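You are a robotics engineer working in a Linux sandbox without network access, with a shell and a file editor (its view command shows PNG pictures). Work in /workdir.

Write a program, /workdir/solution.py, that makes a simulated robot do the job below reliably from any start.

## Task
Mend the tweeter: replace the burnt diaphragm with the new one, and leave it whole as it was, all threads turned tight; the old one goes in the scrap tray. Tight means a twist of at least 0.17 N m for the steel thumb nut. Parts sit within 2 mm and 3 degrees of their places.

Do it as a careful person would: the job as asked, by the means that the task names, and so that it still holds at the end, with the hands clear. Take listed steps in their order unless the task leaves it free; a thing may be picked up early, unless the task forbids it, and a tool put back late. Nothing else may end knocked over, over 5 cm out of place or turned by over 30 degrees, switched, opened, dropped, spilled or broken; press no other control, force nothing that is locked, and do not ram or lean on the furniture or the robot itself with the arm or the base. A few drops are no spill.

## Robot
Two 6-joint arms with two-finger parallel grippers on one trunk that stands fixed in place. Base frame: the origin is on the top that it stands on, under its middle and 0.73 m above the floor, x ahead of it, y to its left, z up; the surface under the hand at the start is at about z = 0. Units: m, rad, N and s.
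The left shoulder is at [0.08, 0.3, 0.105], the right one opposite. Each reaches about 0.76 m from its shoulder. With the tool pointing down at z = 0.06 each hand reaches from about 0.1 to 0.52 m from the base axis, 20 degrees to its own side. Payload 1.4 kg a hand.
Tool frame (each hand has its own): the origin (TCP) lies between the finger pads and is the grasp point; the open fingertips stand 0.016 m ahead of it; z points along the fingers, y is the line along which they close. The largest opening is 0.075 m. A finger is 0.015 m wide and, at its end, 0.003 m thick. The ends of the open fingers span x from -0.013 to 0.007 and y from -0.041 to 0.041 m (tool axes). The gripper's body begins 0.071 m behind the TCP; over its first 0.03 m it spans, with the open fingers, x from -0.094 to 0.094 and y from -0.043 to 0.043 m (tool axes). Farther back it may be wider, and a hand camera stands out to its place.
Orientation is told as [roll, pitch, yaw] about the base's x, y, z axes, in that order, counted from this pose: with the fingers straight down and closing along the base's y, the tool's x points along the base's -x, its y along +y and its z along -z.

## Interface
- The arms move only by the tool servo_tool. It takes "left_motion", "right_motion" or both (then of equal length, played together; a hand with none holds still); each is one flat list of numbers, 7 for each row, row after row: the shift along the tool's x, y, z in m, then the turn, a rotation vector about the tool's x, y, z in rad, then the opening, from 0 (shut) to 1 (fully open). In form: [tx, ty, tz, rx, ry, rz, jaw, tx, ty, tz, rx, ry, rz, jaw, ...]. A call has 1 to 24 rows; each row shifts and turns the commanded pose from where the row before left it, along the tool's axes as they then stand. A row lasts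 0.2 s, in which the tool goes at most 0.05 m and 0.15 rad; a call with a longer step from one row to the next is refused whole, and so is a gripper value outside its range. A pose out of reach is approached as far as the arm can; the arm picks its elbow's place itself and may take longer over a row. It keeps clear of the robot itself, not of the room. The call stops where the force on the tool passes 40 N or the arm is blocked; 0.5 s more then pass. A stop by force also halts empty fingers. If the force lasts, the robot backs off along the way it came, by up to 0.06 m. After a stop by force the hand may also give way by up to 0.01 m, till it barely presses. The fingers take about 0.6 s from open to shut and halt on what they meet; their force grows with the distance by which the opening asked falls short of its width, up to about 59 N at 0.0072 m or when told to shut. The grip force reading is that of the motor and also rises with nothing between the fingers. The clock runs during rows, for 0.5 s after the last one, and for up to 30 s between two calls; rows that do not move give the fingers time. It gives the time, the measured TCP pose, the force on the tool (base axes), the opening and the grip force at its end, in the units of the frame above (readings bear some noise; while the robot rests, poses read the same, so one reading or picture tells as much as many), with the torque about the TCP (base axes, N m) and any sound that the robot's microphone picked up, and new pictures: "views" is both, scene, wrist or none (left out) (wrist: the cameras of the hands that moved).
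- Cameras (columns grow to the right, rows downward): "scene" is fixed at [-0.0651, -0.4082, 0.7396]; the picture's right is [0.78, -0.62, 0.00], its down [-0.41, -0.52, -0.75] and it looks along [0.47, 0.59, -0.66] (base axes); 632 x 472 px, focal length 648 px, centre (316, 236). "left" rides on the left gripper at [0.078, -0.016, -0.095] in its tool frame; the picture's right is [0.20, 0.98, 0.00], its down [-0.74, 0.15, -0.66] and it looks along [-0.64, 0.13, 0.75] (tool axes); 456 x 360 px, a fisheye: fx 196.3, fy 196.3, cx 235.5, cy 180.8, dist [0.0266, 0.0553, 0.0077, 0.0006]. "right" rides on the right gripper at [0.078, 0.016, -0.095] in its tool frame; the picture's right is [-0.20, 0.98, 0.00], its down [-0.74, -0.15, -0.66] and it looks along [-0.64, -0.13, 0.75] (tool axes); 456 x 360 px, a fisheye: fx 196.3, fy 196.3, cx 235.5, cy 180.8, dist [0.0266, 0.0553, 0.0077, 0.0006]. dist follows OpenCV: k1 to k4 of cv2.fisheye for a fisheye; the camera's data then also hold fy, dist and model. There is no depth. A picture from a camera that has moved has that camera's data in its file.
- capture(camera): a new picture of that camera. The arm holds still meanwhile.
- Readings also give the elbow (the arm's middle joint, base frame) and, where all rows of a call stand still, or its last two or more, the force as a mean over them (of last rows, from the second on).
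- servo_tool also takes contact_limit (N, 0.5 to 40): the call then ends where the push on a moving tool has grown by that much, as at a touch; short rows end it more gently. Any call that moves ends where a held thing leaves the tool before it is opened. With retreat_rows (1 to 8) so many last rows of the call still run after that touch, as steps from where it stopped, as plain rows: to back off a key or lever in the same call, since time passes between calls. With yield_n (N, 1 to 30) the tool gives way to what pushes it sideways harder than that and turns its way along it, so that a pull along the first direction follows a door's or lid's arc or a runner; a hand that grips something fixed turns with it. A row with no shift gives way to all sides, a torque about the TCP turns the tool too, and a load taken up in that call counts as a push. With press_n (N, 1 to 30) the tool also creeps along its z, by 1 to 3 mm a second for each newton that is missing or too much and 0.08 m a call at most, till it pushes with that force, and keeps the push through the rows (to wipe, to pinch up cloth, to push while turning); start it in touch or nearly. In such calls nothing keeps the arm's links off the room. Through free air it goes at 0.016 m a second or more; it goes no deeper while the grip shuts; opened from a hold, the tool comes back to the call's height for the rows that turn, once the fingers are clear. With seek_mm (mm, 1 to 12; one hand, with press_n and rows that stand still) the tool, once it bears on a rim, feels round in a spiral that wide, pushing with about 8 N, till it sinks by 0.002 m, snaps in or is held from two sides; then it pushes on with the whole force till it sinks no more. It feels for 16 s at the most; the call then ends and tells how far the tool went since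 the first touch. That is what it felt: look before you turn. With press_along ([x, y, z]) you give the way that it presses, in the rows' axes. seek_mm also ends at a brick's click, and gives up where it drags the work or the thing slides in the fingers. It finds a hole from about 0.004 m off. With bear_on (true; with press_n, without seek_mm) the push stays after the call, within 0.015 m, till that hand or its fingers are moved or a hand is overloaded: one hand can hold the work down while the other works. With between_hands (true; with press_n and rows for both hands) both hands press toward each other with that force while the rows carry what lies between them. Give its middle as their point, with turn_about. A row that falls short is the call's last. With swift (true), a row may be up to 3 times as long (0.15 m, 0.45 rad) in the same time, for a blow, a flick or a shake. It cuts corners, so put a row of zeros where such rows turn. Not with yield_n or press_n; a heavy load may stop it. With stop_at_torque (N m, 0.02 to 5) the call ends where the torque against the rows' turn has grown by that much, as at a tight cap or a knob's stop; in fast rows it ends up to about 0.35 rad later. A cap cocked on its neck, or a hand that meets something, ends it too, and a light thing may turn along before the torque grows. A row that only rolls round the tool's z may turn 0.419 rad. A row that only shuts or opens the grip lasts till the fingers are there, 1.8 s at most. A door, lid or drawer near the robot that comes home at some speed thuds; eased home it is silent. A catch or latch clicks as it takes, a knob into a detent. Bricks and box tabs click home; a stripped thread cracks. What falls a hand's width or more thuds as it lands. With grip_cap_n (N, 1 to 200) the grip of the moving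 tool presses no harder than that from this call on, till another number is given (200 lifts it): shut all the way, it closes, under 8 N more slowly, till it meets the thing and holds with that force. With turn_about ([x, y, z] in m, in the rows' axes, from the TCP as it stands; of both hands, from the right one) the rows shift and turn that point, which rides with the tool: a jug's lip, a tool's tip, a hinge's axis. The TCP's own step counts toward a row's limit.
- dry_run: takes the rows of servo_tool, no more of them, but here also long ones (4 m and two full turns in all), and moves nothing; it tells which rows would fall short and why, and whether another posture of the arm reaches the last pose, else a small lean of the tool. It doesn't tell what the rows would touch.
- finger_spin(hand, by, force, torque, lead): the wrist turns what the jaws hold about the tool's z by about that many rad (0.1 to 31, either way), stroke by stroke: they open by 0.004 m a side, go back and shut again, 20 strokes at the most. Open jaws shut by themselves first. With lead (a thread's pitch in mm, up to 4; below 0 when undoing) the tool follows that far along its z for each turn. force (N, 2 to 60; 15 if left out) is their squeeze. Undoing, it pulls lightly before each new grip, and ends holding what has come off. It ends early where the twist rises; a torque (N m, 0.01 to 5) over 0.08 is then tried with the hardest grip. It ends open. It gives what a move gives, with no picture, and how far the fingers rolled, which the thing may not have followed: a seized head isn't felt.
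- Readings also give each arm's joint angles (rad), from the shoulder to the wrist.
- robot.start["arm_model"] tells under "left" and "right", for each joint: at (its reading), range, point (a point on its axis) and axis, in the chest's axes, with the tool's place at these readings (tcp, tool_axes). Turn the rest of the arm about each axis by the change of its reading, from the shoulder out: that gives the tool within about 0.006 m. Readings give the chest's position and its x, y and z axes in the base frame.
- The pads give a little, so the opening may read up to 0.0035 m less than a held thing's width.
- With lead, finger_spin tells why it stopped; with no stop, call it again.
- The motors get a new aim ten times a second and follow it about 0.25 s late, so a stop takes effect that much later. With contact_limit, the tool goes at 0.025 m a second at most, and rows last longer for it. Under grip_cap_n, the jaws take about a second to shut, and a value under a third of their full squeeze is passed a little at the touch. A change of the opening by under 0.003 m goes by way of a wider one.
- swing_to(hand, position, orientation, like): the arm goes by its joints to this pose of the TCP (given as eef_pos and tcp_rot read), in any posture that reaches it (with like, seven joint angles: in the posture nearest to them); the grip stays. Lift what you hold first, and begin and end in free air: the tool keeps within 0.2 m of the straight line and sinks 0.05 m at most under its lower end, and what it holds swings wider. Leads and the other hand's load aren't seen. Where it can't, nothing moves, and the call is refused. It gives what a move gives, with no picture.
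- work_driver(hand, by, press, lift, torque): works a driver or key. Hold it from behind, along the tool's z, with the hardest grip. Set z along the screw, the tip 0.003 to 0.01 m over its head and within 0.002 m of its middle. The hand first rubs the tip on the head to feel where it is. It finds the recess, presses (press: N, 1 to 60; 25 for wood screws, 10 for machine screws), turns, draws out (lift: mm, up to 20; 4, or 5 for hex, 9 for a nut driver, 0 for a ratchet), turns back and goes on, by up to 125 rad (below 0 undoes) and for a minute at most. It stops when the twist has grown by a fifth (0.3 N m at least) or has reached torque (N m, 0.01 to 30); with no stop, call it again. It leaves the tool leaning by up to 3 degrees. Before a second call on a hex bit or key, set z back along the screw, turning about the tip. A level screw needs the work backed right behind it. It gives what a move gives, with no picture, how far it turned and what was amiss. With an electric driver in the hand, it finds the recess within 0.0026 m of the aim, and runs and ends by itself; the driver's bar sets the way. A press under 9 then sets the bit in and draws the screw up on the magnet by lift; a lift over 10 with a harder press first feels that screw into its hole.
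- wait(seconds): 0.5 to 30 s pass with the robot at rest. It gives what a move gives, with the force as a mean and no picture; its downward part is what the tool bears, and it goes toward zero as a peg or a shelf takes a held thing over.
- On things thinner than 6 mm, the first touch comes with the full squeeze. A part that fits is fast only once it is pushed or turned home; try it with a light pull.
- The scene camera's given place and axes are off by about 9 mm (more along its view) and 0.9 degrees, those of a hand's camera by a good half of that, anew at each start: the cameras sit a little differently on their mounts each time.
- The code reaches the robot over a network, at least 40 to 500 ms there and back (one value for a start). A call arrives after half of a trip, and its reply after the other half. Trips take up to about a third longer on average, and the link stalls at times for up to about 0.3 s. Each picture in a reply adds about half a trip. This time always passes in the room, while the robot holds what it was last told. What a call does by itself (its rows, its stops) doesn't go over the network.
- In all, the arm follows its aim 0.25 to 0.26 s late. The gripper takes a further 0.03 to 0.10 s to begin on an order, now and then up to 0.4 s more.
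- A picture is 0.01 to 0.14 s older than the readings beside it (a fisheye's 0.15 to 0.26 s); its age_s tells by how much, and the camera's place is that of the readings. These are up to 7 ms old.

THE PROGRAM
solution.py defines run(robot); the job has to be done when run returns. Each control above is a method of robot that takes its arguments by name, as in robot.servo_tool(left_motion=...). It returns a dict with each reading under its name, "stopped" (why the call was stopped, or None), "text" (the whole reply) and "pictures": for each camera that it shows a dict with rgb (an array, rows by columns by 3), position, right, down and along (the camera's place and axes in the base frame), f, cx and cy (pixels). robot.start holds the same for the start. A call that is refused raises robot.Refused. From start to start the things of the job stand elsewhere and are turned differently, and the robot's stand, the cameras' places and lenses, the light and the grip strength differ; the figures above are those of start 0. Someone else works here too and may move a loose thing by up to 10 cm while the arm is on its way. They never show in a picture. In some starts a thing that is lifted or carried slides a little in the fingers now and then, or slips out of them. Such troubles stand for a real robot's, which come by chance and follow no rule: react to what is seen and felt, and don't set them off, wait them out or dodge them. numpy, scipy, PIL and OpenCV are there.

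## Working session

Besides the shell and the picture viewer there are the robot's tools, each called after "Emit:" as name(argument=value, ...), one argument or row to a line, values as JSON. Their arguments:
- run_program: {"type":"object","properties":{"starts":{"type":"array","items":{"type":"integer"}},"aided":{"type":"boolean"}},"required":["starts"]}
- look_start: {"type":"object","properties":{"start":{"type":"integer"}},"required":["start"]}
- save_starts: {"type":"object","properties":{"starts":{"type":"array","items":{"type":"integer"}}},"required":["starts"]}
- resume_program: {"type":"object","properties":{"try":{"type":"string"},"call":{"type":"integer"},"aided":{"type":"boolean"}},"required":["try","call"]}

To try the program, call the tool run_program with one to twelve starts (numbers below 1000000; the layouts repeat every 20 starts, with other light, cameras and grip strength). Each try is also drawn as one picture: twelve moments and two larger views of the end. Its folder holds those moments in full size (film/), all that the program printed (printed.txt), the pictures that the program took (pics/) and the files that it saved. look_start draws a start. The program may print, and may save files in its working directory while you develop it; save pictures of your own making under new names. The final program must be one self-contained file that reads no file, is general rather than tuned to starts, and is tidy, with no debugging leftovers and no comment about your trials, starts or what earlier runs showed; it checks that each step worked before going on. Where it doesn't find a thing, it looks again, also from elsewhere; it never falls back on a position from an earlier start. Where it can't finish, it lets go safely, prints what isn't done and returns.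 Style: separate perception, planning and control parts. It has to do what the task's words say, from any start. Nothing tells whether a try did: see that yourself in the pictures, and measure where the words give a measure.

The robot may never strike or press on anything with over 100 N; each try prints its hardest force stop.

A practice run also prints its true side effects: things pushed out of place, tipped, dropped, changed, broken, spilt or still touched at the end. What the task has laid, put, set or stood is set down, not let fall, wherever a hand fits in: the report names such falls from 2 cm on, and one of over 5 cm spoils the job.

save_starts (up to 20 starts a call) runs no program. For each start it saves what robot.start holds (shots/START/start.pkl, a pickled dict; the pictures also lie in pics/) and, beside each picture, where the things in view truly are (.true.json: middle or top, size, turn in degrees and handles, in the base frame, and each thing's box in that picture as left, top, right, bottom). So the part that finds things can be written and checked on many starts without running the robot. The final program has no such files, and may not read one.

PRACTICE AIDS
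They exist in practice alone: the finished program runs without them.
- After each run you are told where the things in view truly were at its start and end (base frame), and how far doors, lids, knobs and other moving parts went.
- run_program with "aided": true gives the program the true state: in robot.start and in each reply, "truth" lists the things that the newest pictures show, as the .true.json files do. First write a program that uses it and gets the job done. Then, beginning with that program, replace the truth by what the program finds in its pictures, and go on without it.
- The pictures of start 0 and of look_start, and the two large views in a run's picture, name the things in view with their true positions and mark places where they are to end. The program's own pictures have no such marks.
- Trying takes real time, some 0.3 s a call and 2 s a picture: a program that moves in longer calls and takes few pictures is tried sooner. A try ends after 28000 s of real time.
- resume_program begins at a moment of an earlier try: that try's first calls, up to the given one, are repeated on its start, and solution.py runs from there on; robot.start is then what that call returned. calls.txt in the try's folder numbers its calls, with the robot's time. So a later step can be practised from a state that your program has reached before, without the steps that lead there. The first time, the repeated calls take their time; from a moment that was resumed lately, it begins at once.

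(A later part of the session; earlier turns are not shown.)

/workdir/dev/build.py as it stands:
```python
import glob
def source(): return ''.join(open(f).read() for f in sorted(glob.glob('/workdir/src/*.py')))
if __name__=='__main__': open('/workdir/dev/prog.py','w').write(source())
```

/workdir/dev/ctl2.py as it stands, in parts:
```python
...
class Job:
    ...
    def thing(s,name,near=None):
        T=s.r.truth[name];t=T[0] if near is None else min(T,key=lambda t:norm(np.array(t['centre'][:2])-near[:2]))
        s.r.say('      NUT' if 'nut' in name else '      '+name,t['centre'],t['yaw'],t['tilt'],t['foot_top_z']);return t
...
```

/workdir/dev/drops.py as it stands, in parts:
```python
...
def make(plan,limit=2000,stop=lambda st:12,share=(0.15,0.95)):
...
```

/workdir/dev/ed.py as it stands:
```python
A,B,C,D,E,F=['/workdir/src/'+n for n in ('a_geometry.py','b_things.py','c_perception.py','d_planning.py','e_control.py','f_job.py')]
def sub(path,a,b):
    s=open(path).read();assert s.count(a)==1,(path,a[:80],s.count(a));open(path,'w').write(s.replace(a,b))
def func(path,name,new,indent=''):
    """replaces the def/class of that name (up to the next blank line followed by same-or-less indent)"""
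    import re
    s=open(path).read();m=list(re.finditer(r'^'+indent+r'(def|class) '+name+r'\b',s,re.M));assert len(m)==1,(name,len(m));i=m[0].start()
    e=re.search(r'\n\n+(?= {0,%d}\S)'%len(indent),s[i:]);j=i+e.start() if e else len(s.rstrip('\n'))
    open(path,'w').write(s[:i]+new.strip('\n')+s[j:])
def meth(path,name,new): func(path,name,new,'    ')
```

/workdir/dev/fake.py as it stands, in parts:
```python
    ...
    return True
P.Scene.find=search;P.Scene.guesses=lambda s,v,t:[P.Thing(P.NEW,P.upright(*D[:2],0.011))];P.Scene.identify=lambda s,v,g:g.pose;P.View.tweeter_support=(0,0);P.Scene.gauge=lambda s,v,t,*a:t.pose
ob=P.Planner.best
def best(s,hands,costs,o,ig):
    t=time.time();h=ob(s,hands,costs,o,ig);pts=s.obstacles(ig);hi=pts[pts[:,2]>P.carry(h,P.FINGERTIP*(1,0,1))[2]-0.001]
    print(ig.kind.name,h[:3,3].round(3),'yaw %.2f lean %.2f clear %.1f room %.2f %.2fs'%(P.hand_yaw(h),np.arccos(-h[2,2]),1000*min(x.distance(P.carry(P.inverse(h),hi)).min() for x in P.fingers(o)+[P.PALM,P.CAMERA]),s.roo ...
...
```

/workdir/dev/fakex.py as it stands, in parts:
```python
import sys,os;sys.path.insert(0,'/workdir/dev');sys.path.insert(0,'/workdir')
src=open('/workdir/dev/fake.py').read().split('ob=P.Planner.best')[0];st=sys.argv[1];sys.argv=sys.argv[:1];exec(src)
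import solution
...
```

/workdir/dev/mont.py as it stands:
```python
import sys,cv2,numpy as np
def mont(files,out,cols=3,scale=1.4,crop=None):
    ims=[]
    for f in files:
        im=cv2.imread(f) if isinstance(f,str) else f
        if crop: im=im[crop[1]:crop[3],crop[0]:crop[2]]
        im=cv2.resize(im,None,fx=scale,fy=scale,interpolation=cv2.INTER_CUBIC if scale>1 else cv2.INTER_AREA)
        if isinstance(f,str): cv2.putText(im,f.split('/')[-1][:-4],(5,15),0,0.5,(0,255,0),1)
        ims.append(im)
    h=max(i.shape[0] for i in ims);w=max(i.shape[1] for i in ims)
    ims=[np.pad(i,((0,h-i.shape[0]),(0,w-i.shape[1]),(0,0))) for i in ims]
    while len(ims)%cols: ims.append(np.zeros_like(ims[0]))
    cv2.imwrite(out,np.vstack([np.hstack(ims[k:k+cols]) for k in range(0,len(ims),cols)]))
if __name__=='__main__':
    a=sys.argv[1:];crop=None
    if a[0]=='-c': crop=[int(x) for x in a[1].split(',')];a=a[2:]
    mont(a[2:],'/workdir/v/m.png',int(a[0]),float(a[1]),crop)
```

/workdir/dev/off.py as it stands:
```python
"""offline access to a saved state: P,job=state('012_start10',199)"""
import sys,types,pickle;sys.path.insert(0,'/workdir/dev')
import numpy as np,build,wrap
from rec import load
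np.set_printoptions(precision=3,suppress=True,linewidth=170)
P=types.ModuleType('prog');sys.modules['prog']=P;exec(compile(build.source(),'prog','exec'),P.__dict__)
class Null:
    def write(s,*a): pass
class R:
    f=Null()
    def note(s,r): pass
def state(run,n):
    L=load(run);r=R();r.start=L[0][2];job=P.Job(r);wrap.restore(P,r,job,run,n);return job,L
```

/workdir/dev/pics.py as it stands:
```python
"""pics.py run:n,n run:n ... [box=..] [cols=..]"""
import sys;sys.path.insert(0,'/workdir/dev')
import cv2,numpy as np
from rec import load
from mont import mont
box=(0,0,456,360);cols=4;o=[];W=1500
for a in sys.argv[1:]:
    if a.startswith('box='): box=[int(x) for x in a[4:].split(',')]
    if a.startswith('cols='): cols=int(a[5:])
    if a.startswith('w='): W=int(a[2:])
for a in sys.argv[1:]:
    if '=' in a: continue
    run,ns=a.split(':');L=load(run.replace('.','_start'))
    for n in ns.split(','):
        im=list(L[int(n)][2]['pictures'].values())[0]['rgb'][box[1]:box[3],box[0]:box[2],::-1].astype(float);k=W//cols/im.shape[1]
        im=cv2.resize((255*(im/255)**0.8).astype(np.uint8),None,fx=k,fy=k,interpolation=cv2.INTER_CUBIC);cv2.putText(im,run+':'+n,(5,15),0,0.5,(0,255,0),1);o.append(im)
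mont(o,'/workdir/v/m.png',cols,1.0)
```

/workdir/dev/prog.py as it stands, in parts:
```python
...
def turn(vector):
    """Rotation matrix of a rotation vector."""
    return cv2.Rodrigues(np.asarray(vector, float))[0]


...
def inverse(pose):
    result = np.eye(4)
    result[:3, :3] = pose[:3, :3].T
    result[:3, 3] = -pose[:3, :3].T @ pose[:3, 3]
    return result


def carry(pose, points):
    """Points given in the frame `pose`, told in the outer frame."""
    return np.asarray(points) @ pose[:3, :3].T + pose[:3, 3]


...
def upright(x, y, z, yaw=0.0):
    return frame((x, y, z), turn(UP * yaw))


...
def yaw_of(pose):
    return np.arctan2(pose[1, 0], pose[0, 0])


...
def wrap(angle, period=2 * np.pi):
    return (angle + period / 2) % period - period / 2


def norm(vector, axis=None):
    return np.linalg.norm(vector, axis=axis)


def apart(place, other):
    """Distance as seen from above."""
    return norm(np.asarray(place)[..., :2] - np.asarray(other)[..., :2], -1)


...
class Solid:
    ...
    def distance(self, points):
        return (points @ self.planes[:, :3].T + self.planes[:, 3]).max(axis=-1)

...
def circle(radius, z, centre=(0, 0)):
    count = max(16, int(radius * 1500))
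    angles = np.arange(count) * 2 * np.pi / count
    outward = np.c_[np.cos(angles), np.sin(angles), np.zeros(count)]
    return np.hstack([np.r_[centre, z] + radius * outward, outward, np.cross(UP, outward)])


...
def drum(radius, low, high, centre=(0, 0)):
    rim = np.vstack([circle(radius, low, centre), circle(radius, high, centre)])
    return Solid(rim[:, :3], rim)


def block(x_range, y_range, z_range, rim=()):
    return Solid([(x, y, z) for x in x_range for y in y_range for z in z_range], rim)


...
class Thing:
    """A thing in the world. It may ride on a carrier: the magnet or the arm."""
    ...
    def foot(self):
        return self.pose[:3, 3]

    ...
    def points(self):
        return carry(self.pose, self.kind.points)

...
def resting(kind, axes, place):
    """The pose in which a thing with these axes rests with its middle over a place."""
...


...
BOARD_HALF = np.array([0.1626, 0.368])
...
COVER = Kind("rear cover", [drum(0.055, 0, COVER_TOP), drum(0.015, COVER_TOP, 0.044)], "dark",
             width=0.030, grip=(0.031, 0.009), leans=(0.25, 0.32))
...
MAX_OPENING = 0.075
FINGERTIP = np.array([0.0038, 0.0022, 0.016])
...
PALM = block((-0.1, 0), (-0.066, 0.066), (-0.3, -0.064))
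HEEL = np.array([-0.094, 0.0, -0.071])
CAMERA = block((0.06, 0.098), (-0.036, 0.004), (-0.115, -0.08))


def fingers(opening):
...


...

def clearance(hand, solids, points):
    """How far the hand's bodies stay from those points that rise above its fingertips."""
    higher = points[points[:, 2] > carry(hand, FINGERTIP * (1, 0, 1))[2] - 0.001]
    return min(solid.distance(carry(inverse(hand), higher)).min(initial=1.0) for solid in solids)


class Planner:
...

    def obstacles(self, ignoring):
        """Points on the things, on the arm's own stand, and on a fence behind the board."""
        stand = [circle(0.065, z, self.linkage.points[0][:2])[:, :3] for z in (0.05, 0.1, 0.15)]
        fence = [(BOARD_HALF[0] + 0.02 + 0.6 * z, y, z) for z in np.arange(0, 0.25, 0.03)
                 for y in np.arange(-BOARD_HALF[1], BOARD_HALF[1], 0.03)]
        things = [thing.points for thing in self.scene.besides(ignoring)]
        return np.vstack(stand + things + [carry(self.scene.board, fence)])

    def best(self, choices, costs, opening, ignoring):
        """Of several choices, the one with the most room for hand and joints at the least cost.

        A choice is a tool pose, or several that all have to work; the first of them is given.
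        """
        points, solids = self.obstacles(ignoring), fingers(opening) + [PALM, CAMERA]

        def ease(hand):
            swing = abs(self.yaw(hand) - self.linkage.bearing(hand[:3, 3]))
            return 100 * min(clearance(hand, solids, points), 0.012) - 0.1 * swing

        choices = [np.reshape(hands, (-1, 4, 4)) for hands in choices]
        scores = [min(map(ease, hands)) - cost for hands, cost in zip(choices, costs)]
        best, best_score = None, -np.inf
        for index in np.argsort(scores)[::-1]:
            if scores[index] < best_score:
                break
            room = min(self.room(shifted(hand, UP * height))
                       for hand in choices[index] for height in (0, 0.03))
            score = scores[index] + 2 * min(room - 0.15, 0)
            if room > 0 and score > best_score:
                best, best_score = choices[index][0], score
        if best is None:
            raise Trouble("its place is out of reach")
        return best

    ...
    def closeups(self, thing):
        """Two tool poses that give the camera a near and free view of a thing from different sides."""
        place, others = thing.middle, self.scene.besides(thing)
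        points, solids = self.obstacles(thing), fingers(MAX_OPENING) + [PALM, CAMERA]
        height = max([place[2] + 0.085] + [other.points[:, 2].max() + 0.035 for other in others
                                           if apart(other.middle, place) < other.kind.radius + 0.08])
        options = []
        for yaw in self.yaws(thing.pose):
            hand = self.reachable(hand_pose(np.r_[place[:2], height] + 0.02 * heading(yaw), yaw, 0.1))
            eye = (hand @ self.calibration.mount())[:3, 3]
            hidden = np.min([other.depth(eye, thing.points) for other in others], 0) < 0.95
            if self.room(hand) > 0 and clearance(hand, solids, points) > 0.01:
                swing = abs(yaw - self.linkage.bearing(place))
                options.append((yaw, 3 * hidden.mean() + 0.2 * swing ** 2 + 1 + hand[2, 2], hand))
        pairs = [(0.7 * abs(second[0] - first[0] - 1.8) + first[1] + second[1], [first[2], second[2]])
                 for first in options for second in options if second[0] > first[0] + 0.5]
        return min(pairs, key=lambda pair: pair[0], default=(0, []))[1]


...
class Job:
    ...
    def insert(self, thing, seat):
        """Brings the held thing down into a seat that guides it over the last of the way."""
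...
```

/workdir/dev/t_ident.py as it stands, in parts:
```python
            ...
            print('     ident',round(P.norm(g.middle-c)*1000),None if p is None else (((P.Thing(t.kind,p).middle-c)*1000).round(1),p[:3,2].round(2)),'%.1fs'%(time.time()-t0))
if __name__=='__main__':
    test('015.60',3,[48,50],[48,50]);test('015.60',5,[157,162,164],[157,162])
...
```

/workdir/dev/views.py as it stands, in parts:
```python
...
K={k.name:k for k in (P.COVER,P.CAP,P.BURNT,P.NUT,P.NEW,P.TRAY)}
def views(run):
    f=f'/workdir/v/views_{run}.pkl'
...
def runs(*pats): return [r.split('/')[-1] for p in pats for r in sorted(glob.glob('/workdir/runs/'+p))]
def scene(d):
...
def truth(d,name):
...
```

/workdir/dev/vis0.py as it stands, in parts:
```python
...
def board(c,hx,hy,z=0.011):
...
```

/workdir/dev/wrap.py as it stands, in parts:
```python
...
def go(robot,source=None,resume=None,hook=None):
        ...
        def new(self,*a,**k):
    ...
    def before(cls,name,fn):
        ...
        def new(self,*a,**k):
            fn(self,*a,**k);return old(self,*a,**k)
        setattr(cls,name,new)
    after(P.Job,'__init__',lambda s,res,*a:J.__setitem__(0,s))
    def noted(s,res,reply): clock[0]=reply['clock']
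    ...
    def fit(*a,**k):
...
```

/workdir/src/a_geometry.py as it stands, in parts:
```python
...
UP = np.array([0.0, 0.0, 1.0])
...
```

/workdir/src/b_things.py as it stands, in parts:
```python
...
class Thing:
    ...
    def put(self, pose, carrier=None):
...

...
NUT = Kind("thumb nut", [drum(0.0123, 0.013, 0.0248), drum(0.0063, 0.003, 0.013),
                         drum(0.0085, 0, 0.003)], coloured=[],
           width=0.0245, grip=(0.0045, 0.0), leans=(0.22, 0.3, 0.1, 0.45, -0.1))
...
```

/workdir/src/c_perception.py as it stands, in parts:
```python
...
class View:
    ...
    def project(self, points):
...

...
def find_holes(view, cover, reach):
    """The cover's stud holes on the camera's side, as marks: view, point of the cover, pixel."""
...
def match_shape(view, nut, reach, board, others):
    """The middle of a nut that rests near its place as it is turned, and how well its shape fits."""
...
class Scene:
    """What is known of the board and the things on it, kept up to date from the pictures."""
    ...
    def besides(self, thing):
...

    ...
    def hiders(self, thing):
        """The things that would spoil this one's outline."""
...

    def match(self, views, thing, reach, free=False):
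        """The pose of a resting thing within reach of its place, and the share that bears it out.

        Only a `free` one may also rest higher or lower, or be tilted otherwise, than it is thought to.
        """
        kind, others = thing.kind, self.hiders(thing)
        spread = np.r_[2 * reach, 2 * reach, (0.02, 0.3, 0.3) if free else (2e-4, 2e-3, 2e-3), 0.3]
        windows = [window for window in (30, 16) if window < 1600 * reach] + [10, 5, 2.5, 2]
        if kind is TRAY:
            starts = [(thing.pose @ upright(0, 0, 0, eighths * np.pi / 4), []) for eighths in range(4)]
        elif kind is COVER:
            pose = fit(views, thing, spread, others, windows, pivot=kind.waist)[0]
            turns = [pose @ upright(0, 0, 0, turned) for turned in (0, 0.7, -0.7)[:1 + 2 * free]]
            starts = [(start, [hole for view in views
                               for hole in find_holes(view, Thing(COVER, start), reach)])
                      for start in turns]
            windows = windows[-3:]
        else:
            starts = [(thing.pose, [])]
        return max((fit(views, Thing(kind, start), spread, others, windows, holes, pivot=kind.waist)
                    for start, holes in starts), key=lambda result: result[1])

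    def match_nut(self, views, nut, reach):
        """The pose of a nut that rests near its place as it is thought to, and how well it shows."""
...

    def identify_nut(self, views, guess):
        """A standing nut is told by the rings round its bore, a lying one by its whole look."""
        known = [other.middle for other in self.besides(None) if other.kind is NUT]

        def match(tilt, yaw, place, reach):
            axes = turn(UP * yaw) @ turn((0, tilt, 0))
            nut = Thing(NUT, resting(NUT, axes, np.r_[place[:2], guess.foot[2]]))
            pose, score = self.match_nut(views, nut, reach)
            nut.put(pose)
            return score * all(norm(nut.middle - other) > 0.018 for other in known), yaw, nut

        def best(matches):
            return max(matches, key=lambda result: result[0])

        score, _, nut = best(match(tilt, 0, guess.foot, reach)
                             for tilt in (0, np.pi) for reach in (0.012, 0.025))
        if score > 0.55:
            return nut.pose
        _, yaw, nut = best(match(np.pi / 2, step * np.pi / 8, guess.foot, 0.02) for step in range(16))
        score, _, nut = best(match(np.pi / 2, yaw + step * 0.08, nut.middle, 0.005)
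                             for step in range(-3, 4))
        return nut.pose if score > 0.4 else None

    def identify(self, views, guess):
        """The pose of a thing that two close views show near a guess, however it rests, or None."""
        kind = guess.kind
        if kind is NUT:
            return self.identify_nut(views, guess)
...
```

```bash
cd /workdir/dev && python3 - <<'E'
from ed import *
meth(C,'identify_nut','''
    def identify_nut(self, views, guess):
        """Tells by its shape and its bore whether a nut stands, stands on its head, or lies."""
        others = self.besides(None)

        def match(tilt, yaw, place, reach):
            axes = turn(UP * yaw) @ turn((0, tilt, 0))
            nut = Thing(NUT, resting(NUT, axes, np.r_[place[:2], guess.foot[2]]))
            pose, score = self.match_nut(views, nut, reach)
            nut.put(pose)
            if abs(axes[2, 2]) > 0.6:
                score += np.mean([match_shape(view, nut, 0, self.board, others)[1] for view in views])
            known = any(norm(nut.middle - other.middle) < 0.018 for other in others)
            return 0 if known else score, yaw, nut

        def best(matches):
            return max(matches, key=lambda result: result[0])

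        on_foot, on_head = (best(match(tilt, 0, guess.foot, reach) for reach in (0.012, 0.025))
                            for tilt in (0, np.pi))
        if max(on_foot[0], on_head[0]) > 1.15:
            return (on_foot if on_foot[0] > on_head[0] + 0.35 else on_head)[2].pose
        _, yaw, nut = best(match(np.pi / 2, step * np.pi / 8, guess.foot, 0.02) for step in range(16))
        score, _, nut = best(match(np.pi / 2, yaw + step * 0.08, nut.middle, 0.005)
                             for step in range(-3, 4))
        return nut.pose if score > 0.5 else None
''')
E
cat > t_ident2.py <<'E'
"""re-runs every identify of the given runs offline"""
from views import *
import re,time
def cases(run):
    for l in open(f'/workdir/runs/{run}/sum.txt'):
        m=re.match(r'#(\d+) ident (.*) guess (\S+) (\S+) (\S+)',l)
        if m: yield int(m[1]),m[2],np.array([float(x) for x in m.groups()[2:]])/1000,l
def main(pats,kinds):
  for run in runs(*pats):
    V=None
    for n,name,g,l in cases(run):
        if not any(k in name for k in kinds): continue
        V=V or views(run);i=[d['n'] for d in V].index(n);(v0,_),(v1,s)=scene(V[i-1]),scene(V[i]);t0=time.time()
        p=s.identify([v0,v1],P.Thing(K[name],P.upright(*g)))
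        c=g if p is None else P.Thing(K[name],p).middle
        tc,x=min(truth(V[i],name),key=lambda t:P.norm(t[0]-c))
        print(run[-2:],n,name,'true tilt',x['tilt'],'NONE d%.0f'%(1000*P.apart(tc,c)) if p is None else 'tilt %.0f e%s'%(np.degrees(np.arccos(np.clip(p[2,2],-1,1))),((c-tc)*1000).round(1)),'%.1fs'%(time.time()-t0))
if __name__=='__main__': main(sys.argv[1].split(','),sys.argv[2].split(','))
E
python3 t_ident2.py '016*' nut; python3 t_ident.py 2>&1 | grep -B1 ident | head -40 | cut -c1-150
```

```text
72 82 thumb nut true tilt 0 tilt 0 e[-0.5  0.2 -0.6] 1.3s
72 115 thumb nut true tilt 90 tilt 90 e[ 0.3 -0.1  0.3] 5.8s
72 137 thumb nut true tilt 0 NONE d120 8.6s
72 141 thumb nut true tilt 90 tilt 90 e[-0.5  0.6  0.3] 6.9s
72 162 thumb nut true tilt 0 tilt 0 e[-0.3  0.4 -0.6] 0.7s
76 273 thumb nut true tilt 0 NONE d107 7.3s
76 277 thumb nut true tilt 0 NONE d134 8.4s
76 281 thumb nut true tilt 180 tilt 180 e[-0.3 -0.1 -0.6] 1.0s
76 299 thumb nut true tilt 180 tilt 180 e[ 0.3  0.5 -0.6] 1.1s
76 318 thumb nut true tilt 180 tilt 180 e[ 0.5 -0.2 -0.6] 1.1s
76 334 thumb nut true tilt 180 tilt 180 e[ 0.1 -0.2 -0.6] 0.9s
76 349 thumb nut true tilt 180 tilt 180 e[ 0.2 -0.3 -0.6] 0.8s
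76 368 thumb nut true tilt 180 tilt 180 e[-0.3 -0.4 -0.6] 0.8s
76 384 thumb nut true tilt 180 tilt 180 e[ 0.2  0.  -0.6] 0.9s
76 403 thumb nut true tilt 180 tilt 180 e[ 0.8 -0.4 -0.6] 0.8s
76 422 thumb nut true tilt 180 tilt 180 e[ 0.1 -0.6 -0.6] 1.1s
76 440 thumb nut true tilt 180 tilt 180 e[ 0.9 -0.8 -0.6] 1.1s
76 457 thumb nut true tilt 180 tilt 180 e[-0.1 -0.9 -0.6] 0.9s
76 473 thumb nut true tilt 180 tilt 180 e[ 0.7 -0.2 -0.6] 0.8s
76 493 thumb nut true tilt 76 tilt 90 e[-1.4 -0.3  1.3] 7.0s
76 512 thumb nut true tilt 76 tilt 90 e[ 0.9 -1.1  1.3] 8.4s
76 533 thumb nut true tilt 0 tilt 0 e[ 0.4  0.1 -0.6] 0.9s
78 300 thumb nut true tilt 0 NONE d47 8.4s
78 304 thumb nut true tilt 0 tilt 0 e[ 0.1  0.  -0.6] 0.8s
015_start60 50 thumb nut true [419.  17.  89.] 90 | guesses [7, 97, 94]  1.3s
     ident 7 (array([ 0.9, -0.4, -0.7]), array([-0.71, -0.71,  0.  ])) 8.3s
     ident 97 None 3.9s
     ident 94 None 4.1s
--
015_start61 48 thumb nut true [424. 184.  24.] 180 | guesses [94, 1, 19]  1.4s
     ident 94 None 11.0s
     ident 1 (array([ 0.8, -0.4, -0.6]), array([ 0.,  0., -1.])) 0.7s
     ident 19 (array([ 0.7, -0.4, -0.6]), array([ 0.,  0., -1.])) 0.7s
--
015_start61 129 thumb nut true [337.  23.  89.] 0 | guesses [131, 5, 105]  1.2s
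     ident 131 None 3.0s
     ident 5 (array([ 0.8,  0.7, -0.6]), array([0., 0., 1.])) 0.8s
     ident 105 None 3.6s
--
015_start62 55 thumb nut true [466. 106.  23.] 90 | guesses [4, 112, 91, 324]  1.1s
     ident 4 (array([ 2.7, -2.6,  0.3]), array([-0.16,  0.99,  0.  ])) 2.8s
     ident 112 None 4.9s
     ident 91 None 3.2s
--
015_start62 77 thumb nut true [462. 267.  23.] 90 | guesses [6]  1.1s
     ident 6 (array([-0.9,  1.8,  0.3]), array([0., 1., 0.])) 2.2s
--
015_start62 138 thumb nut true [328. 108.  89.] 0 | guesses [19, 2, 99, 124, 120, 110]  1.4s
     ident 19 (array([ 0.5, -0.2, -0.6]), array([0., 0., 1.])) 1.1s
     ident 2 (array([ 0.4, -0.1, -0.6]), array([0., 0., 1.])) 1.1s
     ident 99 None 4.3s
--
015_start63 118 thumb nut true [288.  30.  24.] 0 | guesses [14, 220, 5, 131]  1.5s
     ident 14 (array([ 0.3,  0.3, -0.6]), array([0., 0., 1.])) 0.9s
     ident 220 None 2.5s
     ident 5 (array([ 0.3,  0.3, -0.6]), array([0., 0., 1.])) 0.9s
--
015_start63 156 thumb nut true [288.  68.  22.] 76 | guesses [6, 161]  1.4s
     ident 6 (array([-0.9,  0.8,  1.3]), array([ 0.97, -0.23,  0.  ])) 4.3s
     ident 161 None 4.8s
--
015_start64 199 burnt diaphragm true [376.  70.  56.] 0 | guesses [26, 11]  1.6s
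     ident 26 (array([-0.6,  0. , -0.1]), array([ 0., -0.,  1.])) 0.5s
     ident 11 (array([-0.6,  0. , -0.1]), array([ 0., -0.,  1.])) 0.5s
```

```bash
cd /workdir/dev && cat > t_cov.py <<'E'
from views import *
import re
for run in runs('016*'):
  V=views(run)
  for l in open(f'/workdir/runs/{run}/sum.txt'):
    m=re.match(r'#(\d+) sits .* dy',l)
    if not m: continue
    d=[d for d in V if d['n']==int(m[1])][0];v,s=scene(d);t=s.things[0];reach=0.008
    spread=np.r_[2*reach,2*reach,2e-4,2e-3,2e-3,0.3];oth=s.hiders(t)
    p,sup=P.fit([v],t,spread,oth,[10,5,2.5,2],pivot=t.kind.waist);H=P.find_holes(v,P.Thing(P.COVER,p),reach)
    p2,sup2=P.fit([v],P.Thing(P.COVER,p),spread,oth,[5,2.5,2],H,pivot=t.kind.waist)
    print(run[-2:],m[1],'plain %.2f'%sup,((p-t.pose)[:2,3]*1000).round(1),'holes',len(H),'%.2f'%sup2,((p2-t.pose)[:2,3]*1000).round(1),'dyaw %.1f'%np.degrees(P.yaw_of(p2)-P.yaw_of(t.pose)),[ (v.project(P.carry(p,h[1]))-h[2]).round() for h in H])
E
python3 t_cov.py; cd ..; python3 dev/pics.py 016.77:250,306,367 cols=3 w=1400
```

```text
72 294 plain 0.96 [-0.6 -0.1] holes 2 1.21 [-0.7 -0.1] dyaw 0.3 [array([-1.,  0.]), array([ 0., -0.])]
73 249 plain 0.96 [-0.5  0. ] holes 2 0.96 [-0.   0.2] dyaw 8.5 [array([0., 0.]), array([ 4., -8.])]
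75 262 plain 0.96 [-0.6 -0.1] holes 2 1.20 [-0.5 -0.1] dyaw -0.6 [array([-1., -1.]), array([-0., -0.])]
76 265 plain 0.98 [-0.7 -0.1] holes 1 1.10 [-0.5 -0.1] dyaw -0.5 [array([-0.,  0.])]
77 250 plain 0.92 [0.1 0.1] holes 2 0.49 [2.8 1. ] dyaw 6.1 [array([-0.,  1.]), array([ 3., -8.])]
77 306 plain 0.88 [-0.2 -0. ] holes 2 0.42 [3.1 1.1] dyaw 6.2 [array([-0.,  0.]), array([ 3., -8.])]
77 367 plain 0.96 [-0.1  0.1] holes 2 0.98 [0.4 0.5] dyaw 9.1 [array([1., 0.]), array([ 4., -8.])]
78 248 plain 0.83 [ 0.1 -0. ] holes 2 0.94 [-0.5  0.1] dyaw 0.3 [array([-2.,  1.]), array([-0.,  0.])]
79 253 plain 0.96 [0.3 0.2] holes 2 1.10 [0.6 0.3] dyaw 9.2 [array([-2., -8.]), array([ 4., -8.])]
80 250 plain 0.96 [0.  0.1] holes 2 0.98 [1.2 0.6] dyaw 7.4 [array([0., 1.]), array([ 3., -8.])]
81 257 plain 1.00 [ 0.3 -0.1] holes 2 1.00 [0.6 0. ] dyaw 7.8 [array([-3., -9.]), array([ 3., -7.])]
82 249 plain 0.96 [-0.7 -0.1] holes 2 1.22 [-0.5  0.1] dyaw -0.2 [array([-0., -0.]), array([-1., -1.])]
83 245 plain 1.00 [0.  0.1] holes 2 0.94 [1.3 0.5] dyaw 6.9 [array([1., 1.]), array([ 3., -8.])]
```

View /workdir/v/m.png

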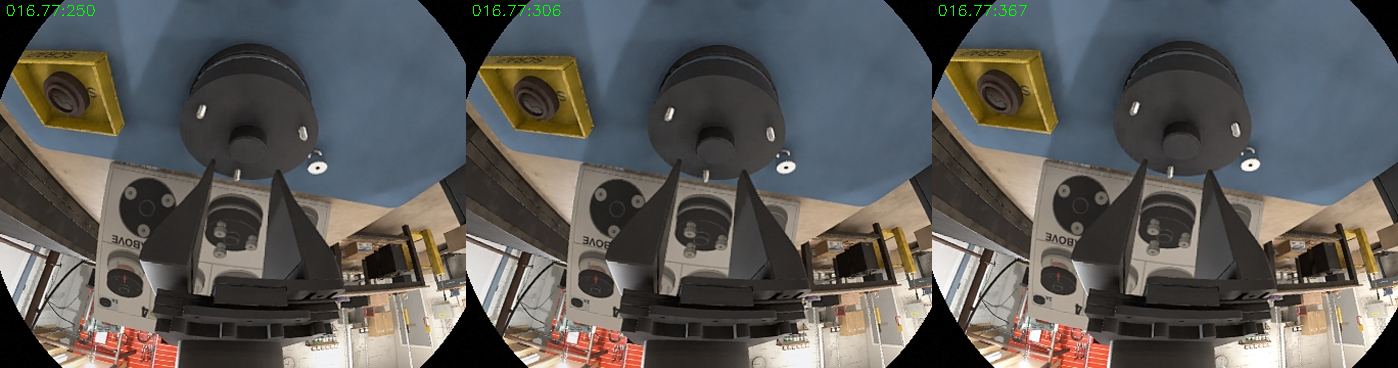

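```bash
cd /workdir/dev && grep -h '^@' ../runs/015*/sum.txt | cut -d' ' -f3- | sort | cut -c1-90; python3 - <<'E'
from ed import *
sub(C,"""        elif kind is COVER:
            pose = fit(""","""        elif kind is COVER and thing.carrier is not self.magnet:
            pose = fit(""")
sub(C,"""                      for start in turns]
""","""                      for start in turns] + [(pose, [])]
""")
sub('/workdir/dev/fake.py',"P.Scene.guesses=lambda s,v,t:","P.Scene.guesses=lambda s,v,t,*a:")
sub('/workdir/dev/wrap.py',"""            fn(self,*a,**k);return old(self,*a,**k)
""","""            fn(self,*a,**k);return old(self,*a,**k)
        new.__name__=name
""")
E
```

```text
burnt diaphragm from d26 z104 to 0 0 z56 tilt 0
burnt diaphragm from d29 z106 to 0 0 z56 tilt 0
burnt diaphragm from d49 z105 to -1 0 z56 tilt 0
burnt diaphragm from d5 z104 to 0 0 z56 tilt 0
damper cap from d25 z115 to -87 95 z33 tilt 141
damper cap from d49 z109 to 0 -1 z65 tilt 0
damper cap from d56 z108 to 0 0 z65 tilt 0
damper cap from d86 z111 to 11 18 z65 tilt 27
new diaphragm from d39 z118 to -26 73 z37 tilt 47
new diaphragm from d42 z117 to -22 74 z37 tilt 47
new diaphragm from d57 z112 to -32 98 z34 tilt 34
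rear cover from d1 z113 to -1 0 z72 tilt 4
rear cover from d33 z114 to -26 78 z59 tilt 33
rear cover from d55 z116 to -2 125 z53 tilt 24
rear cover from d79 z111 to -6 -3 z85 tilt 0
thumb nut from d17 z111 to -83 -20 z24 tilt 0
thumb nut from d28 z116 to 31 -36 z89 tilt 90
thumb nut from d34 z117 to 53 120 z24 tilt 180
thumb nut from d40 z116 to -22 37 z94 tilt 0
thumb nut from d43 z122 to 103 30 z23 tilt 90
thumb nut from d50 z118 to -71 173 z23 tilt 90
thumb nut from d63 z107 to -35 -41 z89 tilt 0
thumb nut from d64 z118 to -35 37 z89 tilt 0
thumb nut from d7 z109 to 30 -35 z89 tilt 90
thumb nut from d71 z118 to -81 82 z24 tilt 180
thumb nut from d88 z117 to -83 -20 z24 tilt 0
```

```bash
cd /workdir/dev && python3 - <<'E'
from ed import *
sub(B,"""CAMERA = block((0.06, 0.098), (-0.036, 0.004), (-0.115, -0.08))
""","""CAMERA = block((0.06, 0.098), (-0.036, 0.004), (-0.115, -0.08))
WRIST = drum(0.085, -0.22, -0.14)
""")
sub(D,"""def clearance(hand, solids, points):
    \"\"\"How far the hand's bodies stay from those points that rise above its fingertips.\"\"\"
    higher = points[points[:, 2] > carry(hand, FINGERTIP * (1, 0, 1))[2] - 0.001]
    return min(solid.distance(carry(inverse(hand), higher)).min(initial=1.0) for solid in solids)
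""","""def clearance(hand, jaws, points):
    \"\"\"How far the hand with these jaws stays from those points that rise above its fingertips.\"\"\"
    higher = carry(inverse(hand), points[points[:, 2] > carry(hand, FINGERTIP * (1, 0, 1))[2] - 0.001])
    return min(solid.distance(higher).min(initial=1.0) for solid in jaws + [PALM, CAMERA, WRIST])
""")
sub(D,"points, solids = self.obstacles(ignoring), fingers(opening) + [PALM, CAMERA]","points, jaws = self.obstacles(ignoring), fingers(opening)")
sub(D,"min(clearance(hand, solids, points), 0.012)","min(clearance(hand, jaws, points), 0.012)")
sub(D,"points, solids = self.obstacles(thing), fingers(MAX_OPENING) + [PALM, CAMERA]","points, jaws = self.obstacles(thing), fingers(MAX_OPENING)")
sub(D,"clearance(hand, solids, points) > 0.01","clearance(hand, jaws, points) > 0.01")
meth(D,'obstacles','''
    def obstacles(self, ignoring):
        """Points on the things, on the arm's own stand, and on a fence behind and beside the board."""
        stand = [circle(0.065, z, self.linkage.points[0][:2])[:, :3] for z in (0.05, 0.1, 0.15)]
        (deep, wide), heights = BOARD_HALF, np.arange(0, 0.25, 0.03)
        fence = [(deep + 0.02 + 0.6 * z, y, z) for z in heights for y in np.arange(-wide, wide, 0.03)]
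        fence += [(x, wide, z) for z in heights[1:] for x in np.arange(-deep - 0.1, deep + 0.1, 0.03)]
        things = [thing.points for thing in self.scene.besides(ignoring)]
        return np.vstack(stand + things + [carry(self.scene.board, fence)])
''')
E
python3 build.py; cd /tmp && time python3 /workdir/dev/fake.py | tail -32
```

```text
thumb nut [ 0.296 -0.029  0.032] yaw -1.31 lean 0.22 clear 15.3 room 0.61 0.10s
thumb nut [0.255 0.11  0.032] yaw -0.52 lean 0.22 clear 14.4 room 0.76 0.09s
thumb nut [0.256 0.021 0.032] yaw -1.05 lean 0.22 clear 16.1 room 0.73 0.08s
rear cover [0.363 0.065 0.094] yaw -0.00 lean 0.25 clear 10.7 room 0.42 0.05s
rear cover [0.435 0.292 0.058] yaw 0.00 lean 0.25 clear 64.0 room 0.63 0.04s
damper cap [0.364 0.065 0.078] yaw -0.00 lean 0.12 clear 8.1 room 0.34 0.06s
damper cap [0.449 0.175 0.03 ] yaw -0.26 lean 0.12 clear 12.9 room 0.47 0.07s
burnt diaphragm [0.363 0.065 0.066] yaw -0.00 lean 0.15 clear 5.5 room 0.41 0.05s
burnt diaphragm [ 0.381 -0.142  0.036] yaw -0.52 lean 0.45 clear 11.0 room 0.27 0.68s
burnt diaphragm [ 0.381 -0.142  0.036] yaw -0.52 lean 0.45 clear 11.0 room 0.27 0.57s
new diaphragm [0.334 0.2   0.03 ] yaw -0.26 lean 0.10 clear 19.0 room 0.64 0.11s
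new diaphragm [0.364 0.065 0.066] yaw 0.00 lean 0.10 clear 7.2 room 0.36 0.04s
damper cap [0.449 0.175 0.03 ] yaw -0.26 lean 0.12 clear 12.9 room 0.47 0.09s
damper cap [0.364 0.065 0.078] yaw -0.00 lean 0.12 clear 8.1 room 0.34 0.06s
rear cover [0.435 0.292 0.058] yaw 0.00 lean 0.25 clear 64.0 room 0.63 0.06s
rear cover [0.363 0.065 0.094] yaw -0.00 lean 0.25 clear 10.7 room 0.42 0.03s
thumb nut [0.256 0.021 0.032] yaw -1.05 lean 0.22 clear 16.0 room 0.73 0.18s
thumb nut [0.408 0.066 0.102] yaw -0.52 lean 0.22 clear 14.7 room 0.33 0.04s
thumb nut [0.255 0.11  0.032] yaw -0.52 lean 0.22 clear 14.3 room 0.77 0.31s
thumb nut [0.344 0.104 0.102] yaw -0.79 lean 0.22 clear 12.6 room 0.45 0.04s
thumb nut [ 0.296 -0.029  0.032] yaw -1.31 lean 0.22 clear 15.3 room 0.61 0.43s
thumb nut [0.346 0.03  0.102] yaw -1.57 lean 0.22 clear 14.6 room 0.31 0.07s
The tweeter is mended.
356 678.9000000000166 35.200905084609985
real	0m36.111s
user	0m37.705s
sys	0m1.104s
```

```bash
cd /workdir && cat > solution.py <<'E'
import sys; sys.path.insert(0,'/workdir/dev'); import wrap,drops
PLAN=[({0:1,1:1,2:1},3),({0:1,1:1,2:1},3),({0:1,1:1,2:1},3),({3:1,4:1,5:1,6:1},7),({3:1,4:1,5:1,6:1},7),({4:1,5:1,6:1,7:1},8),
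      ({5:1,6:1,7:1,8:1},9),({6:1,7:1,8:1},9),({3:1,6:1,7:1,8:1},9),({8:1,9:1,10:1,11:1},12),({7:1,9:1,10:1,11:1},12),({6:1,9:1,10:1,11:1},12)]
def run(robot): wrap.go(robot,hook=drops.make(lambda st:PLAN[st%12][0],1800,lambda st:PLAN[st%12][1]))
E
```

```text
(no output)
```

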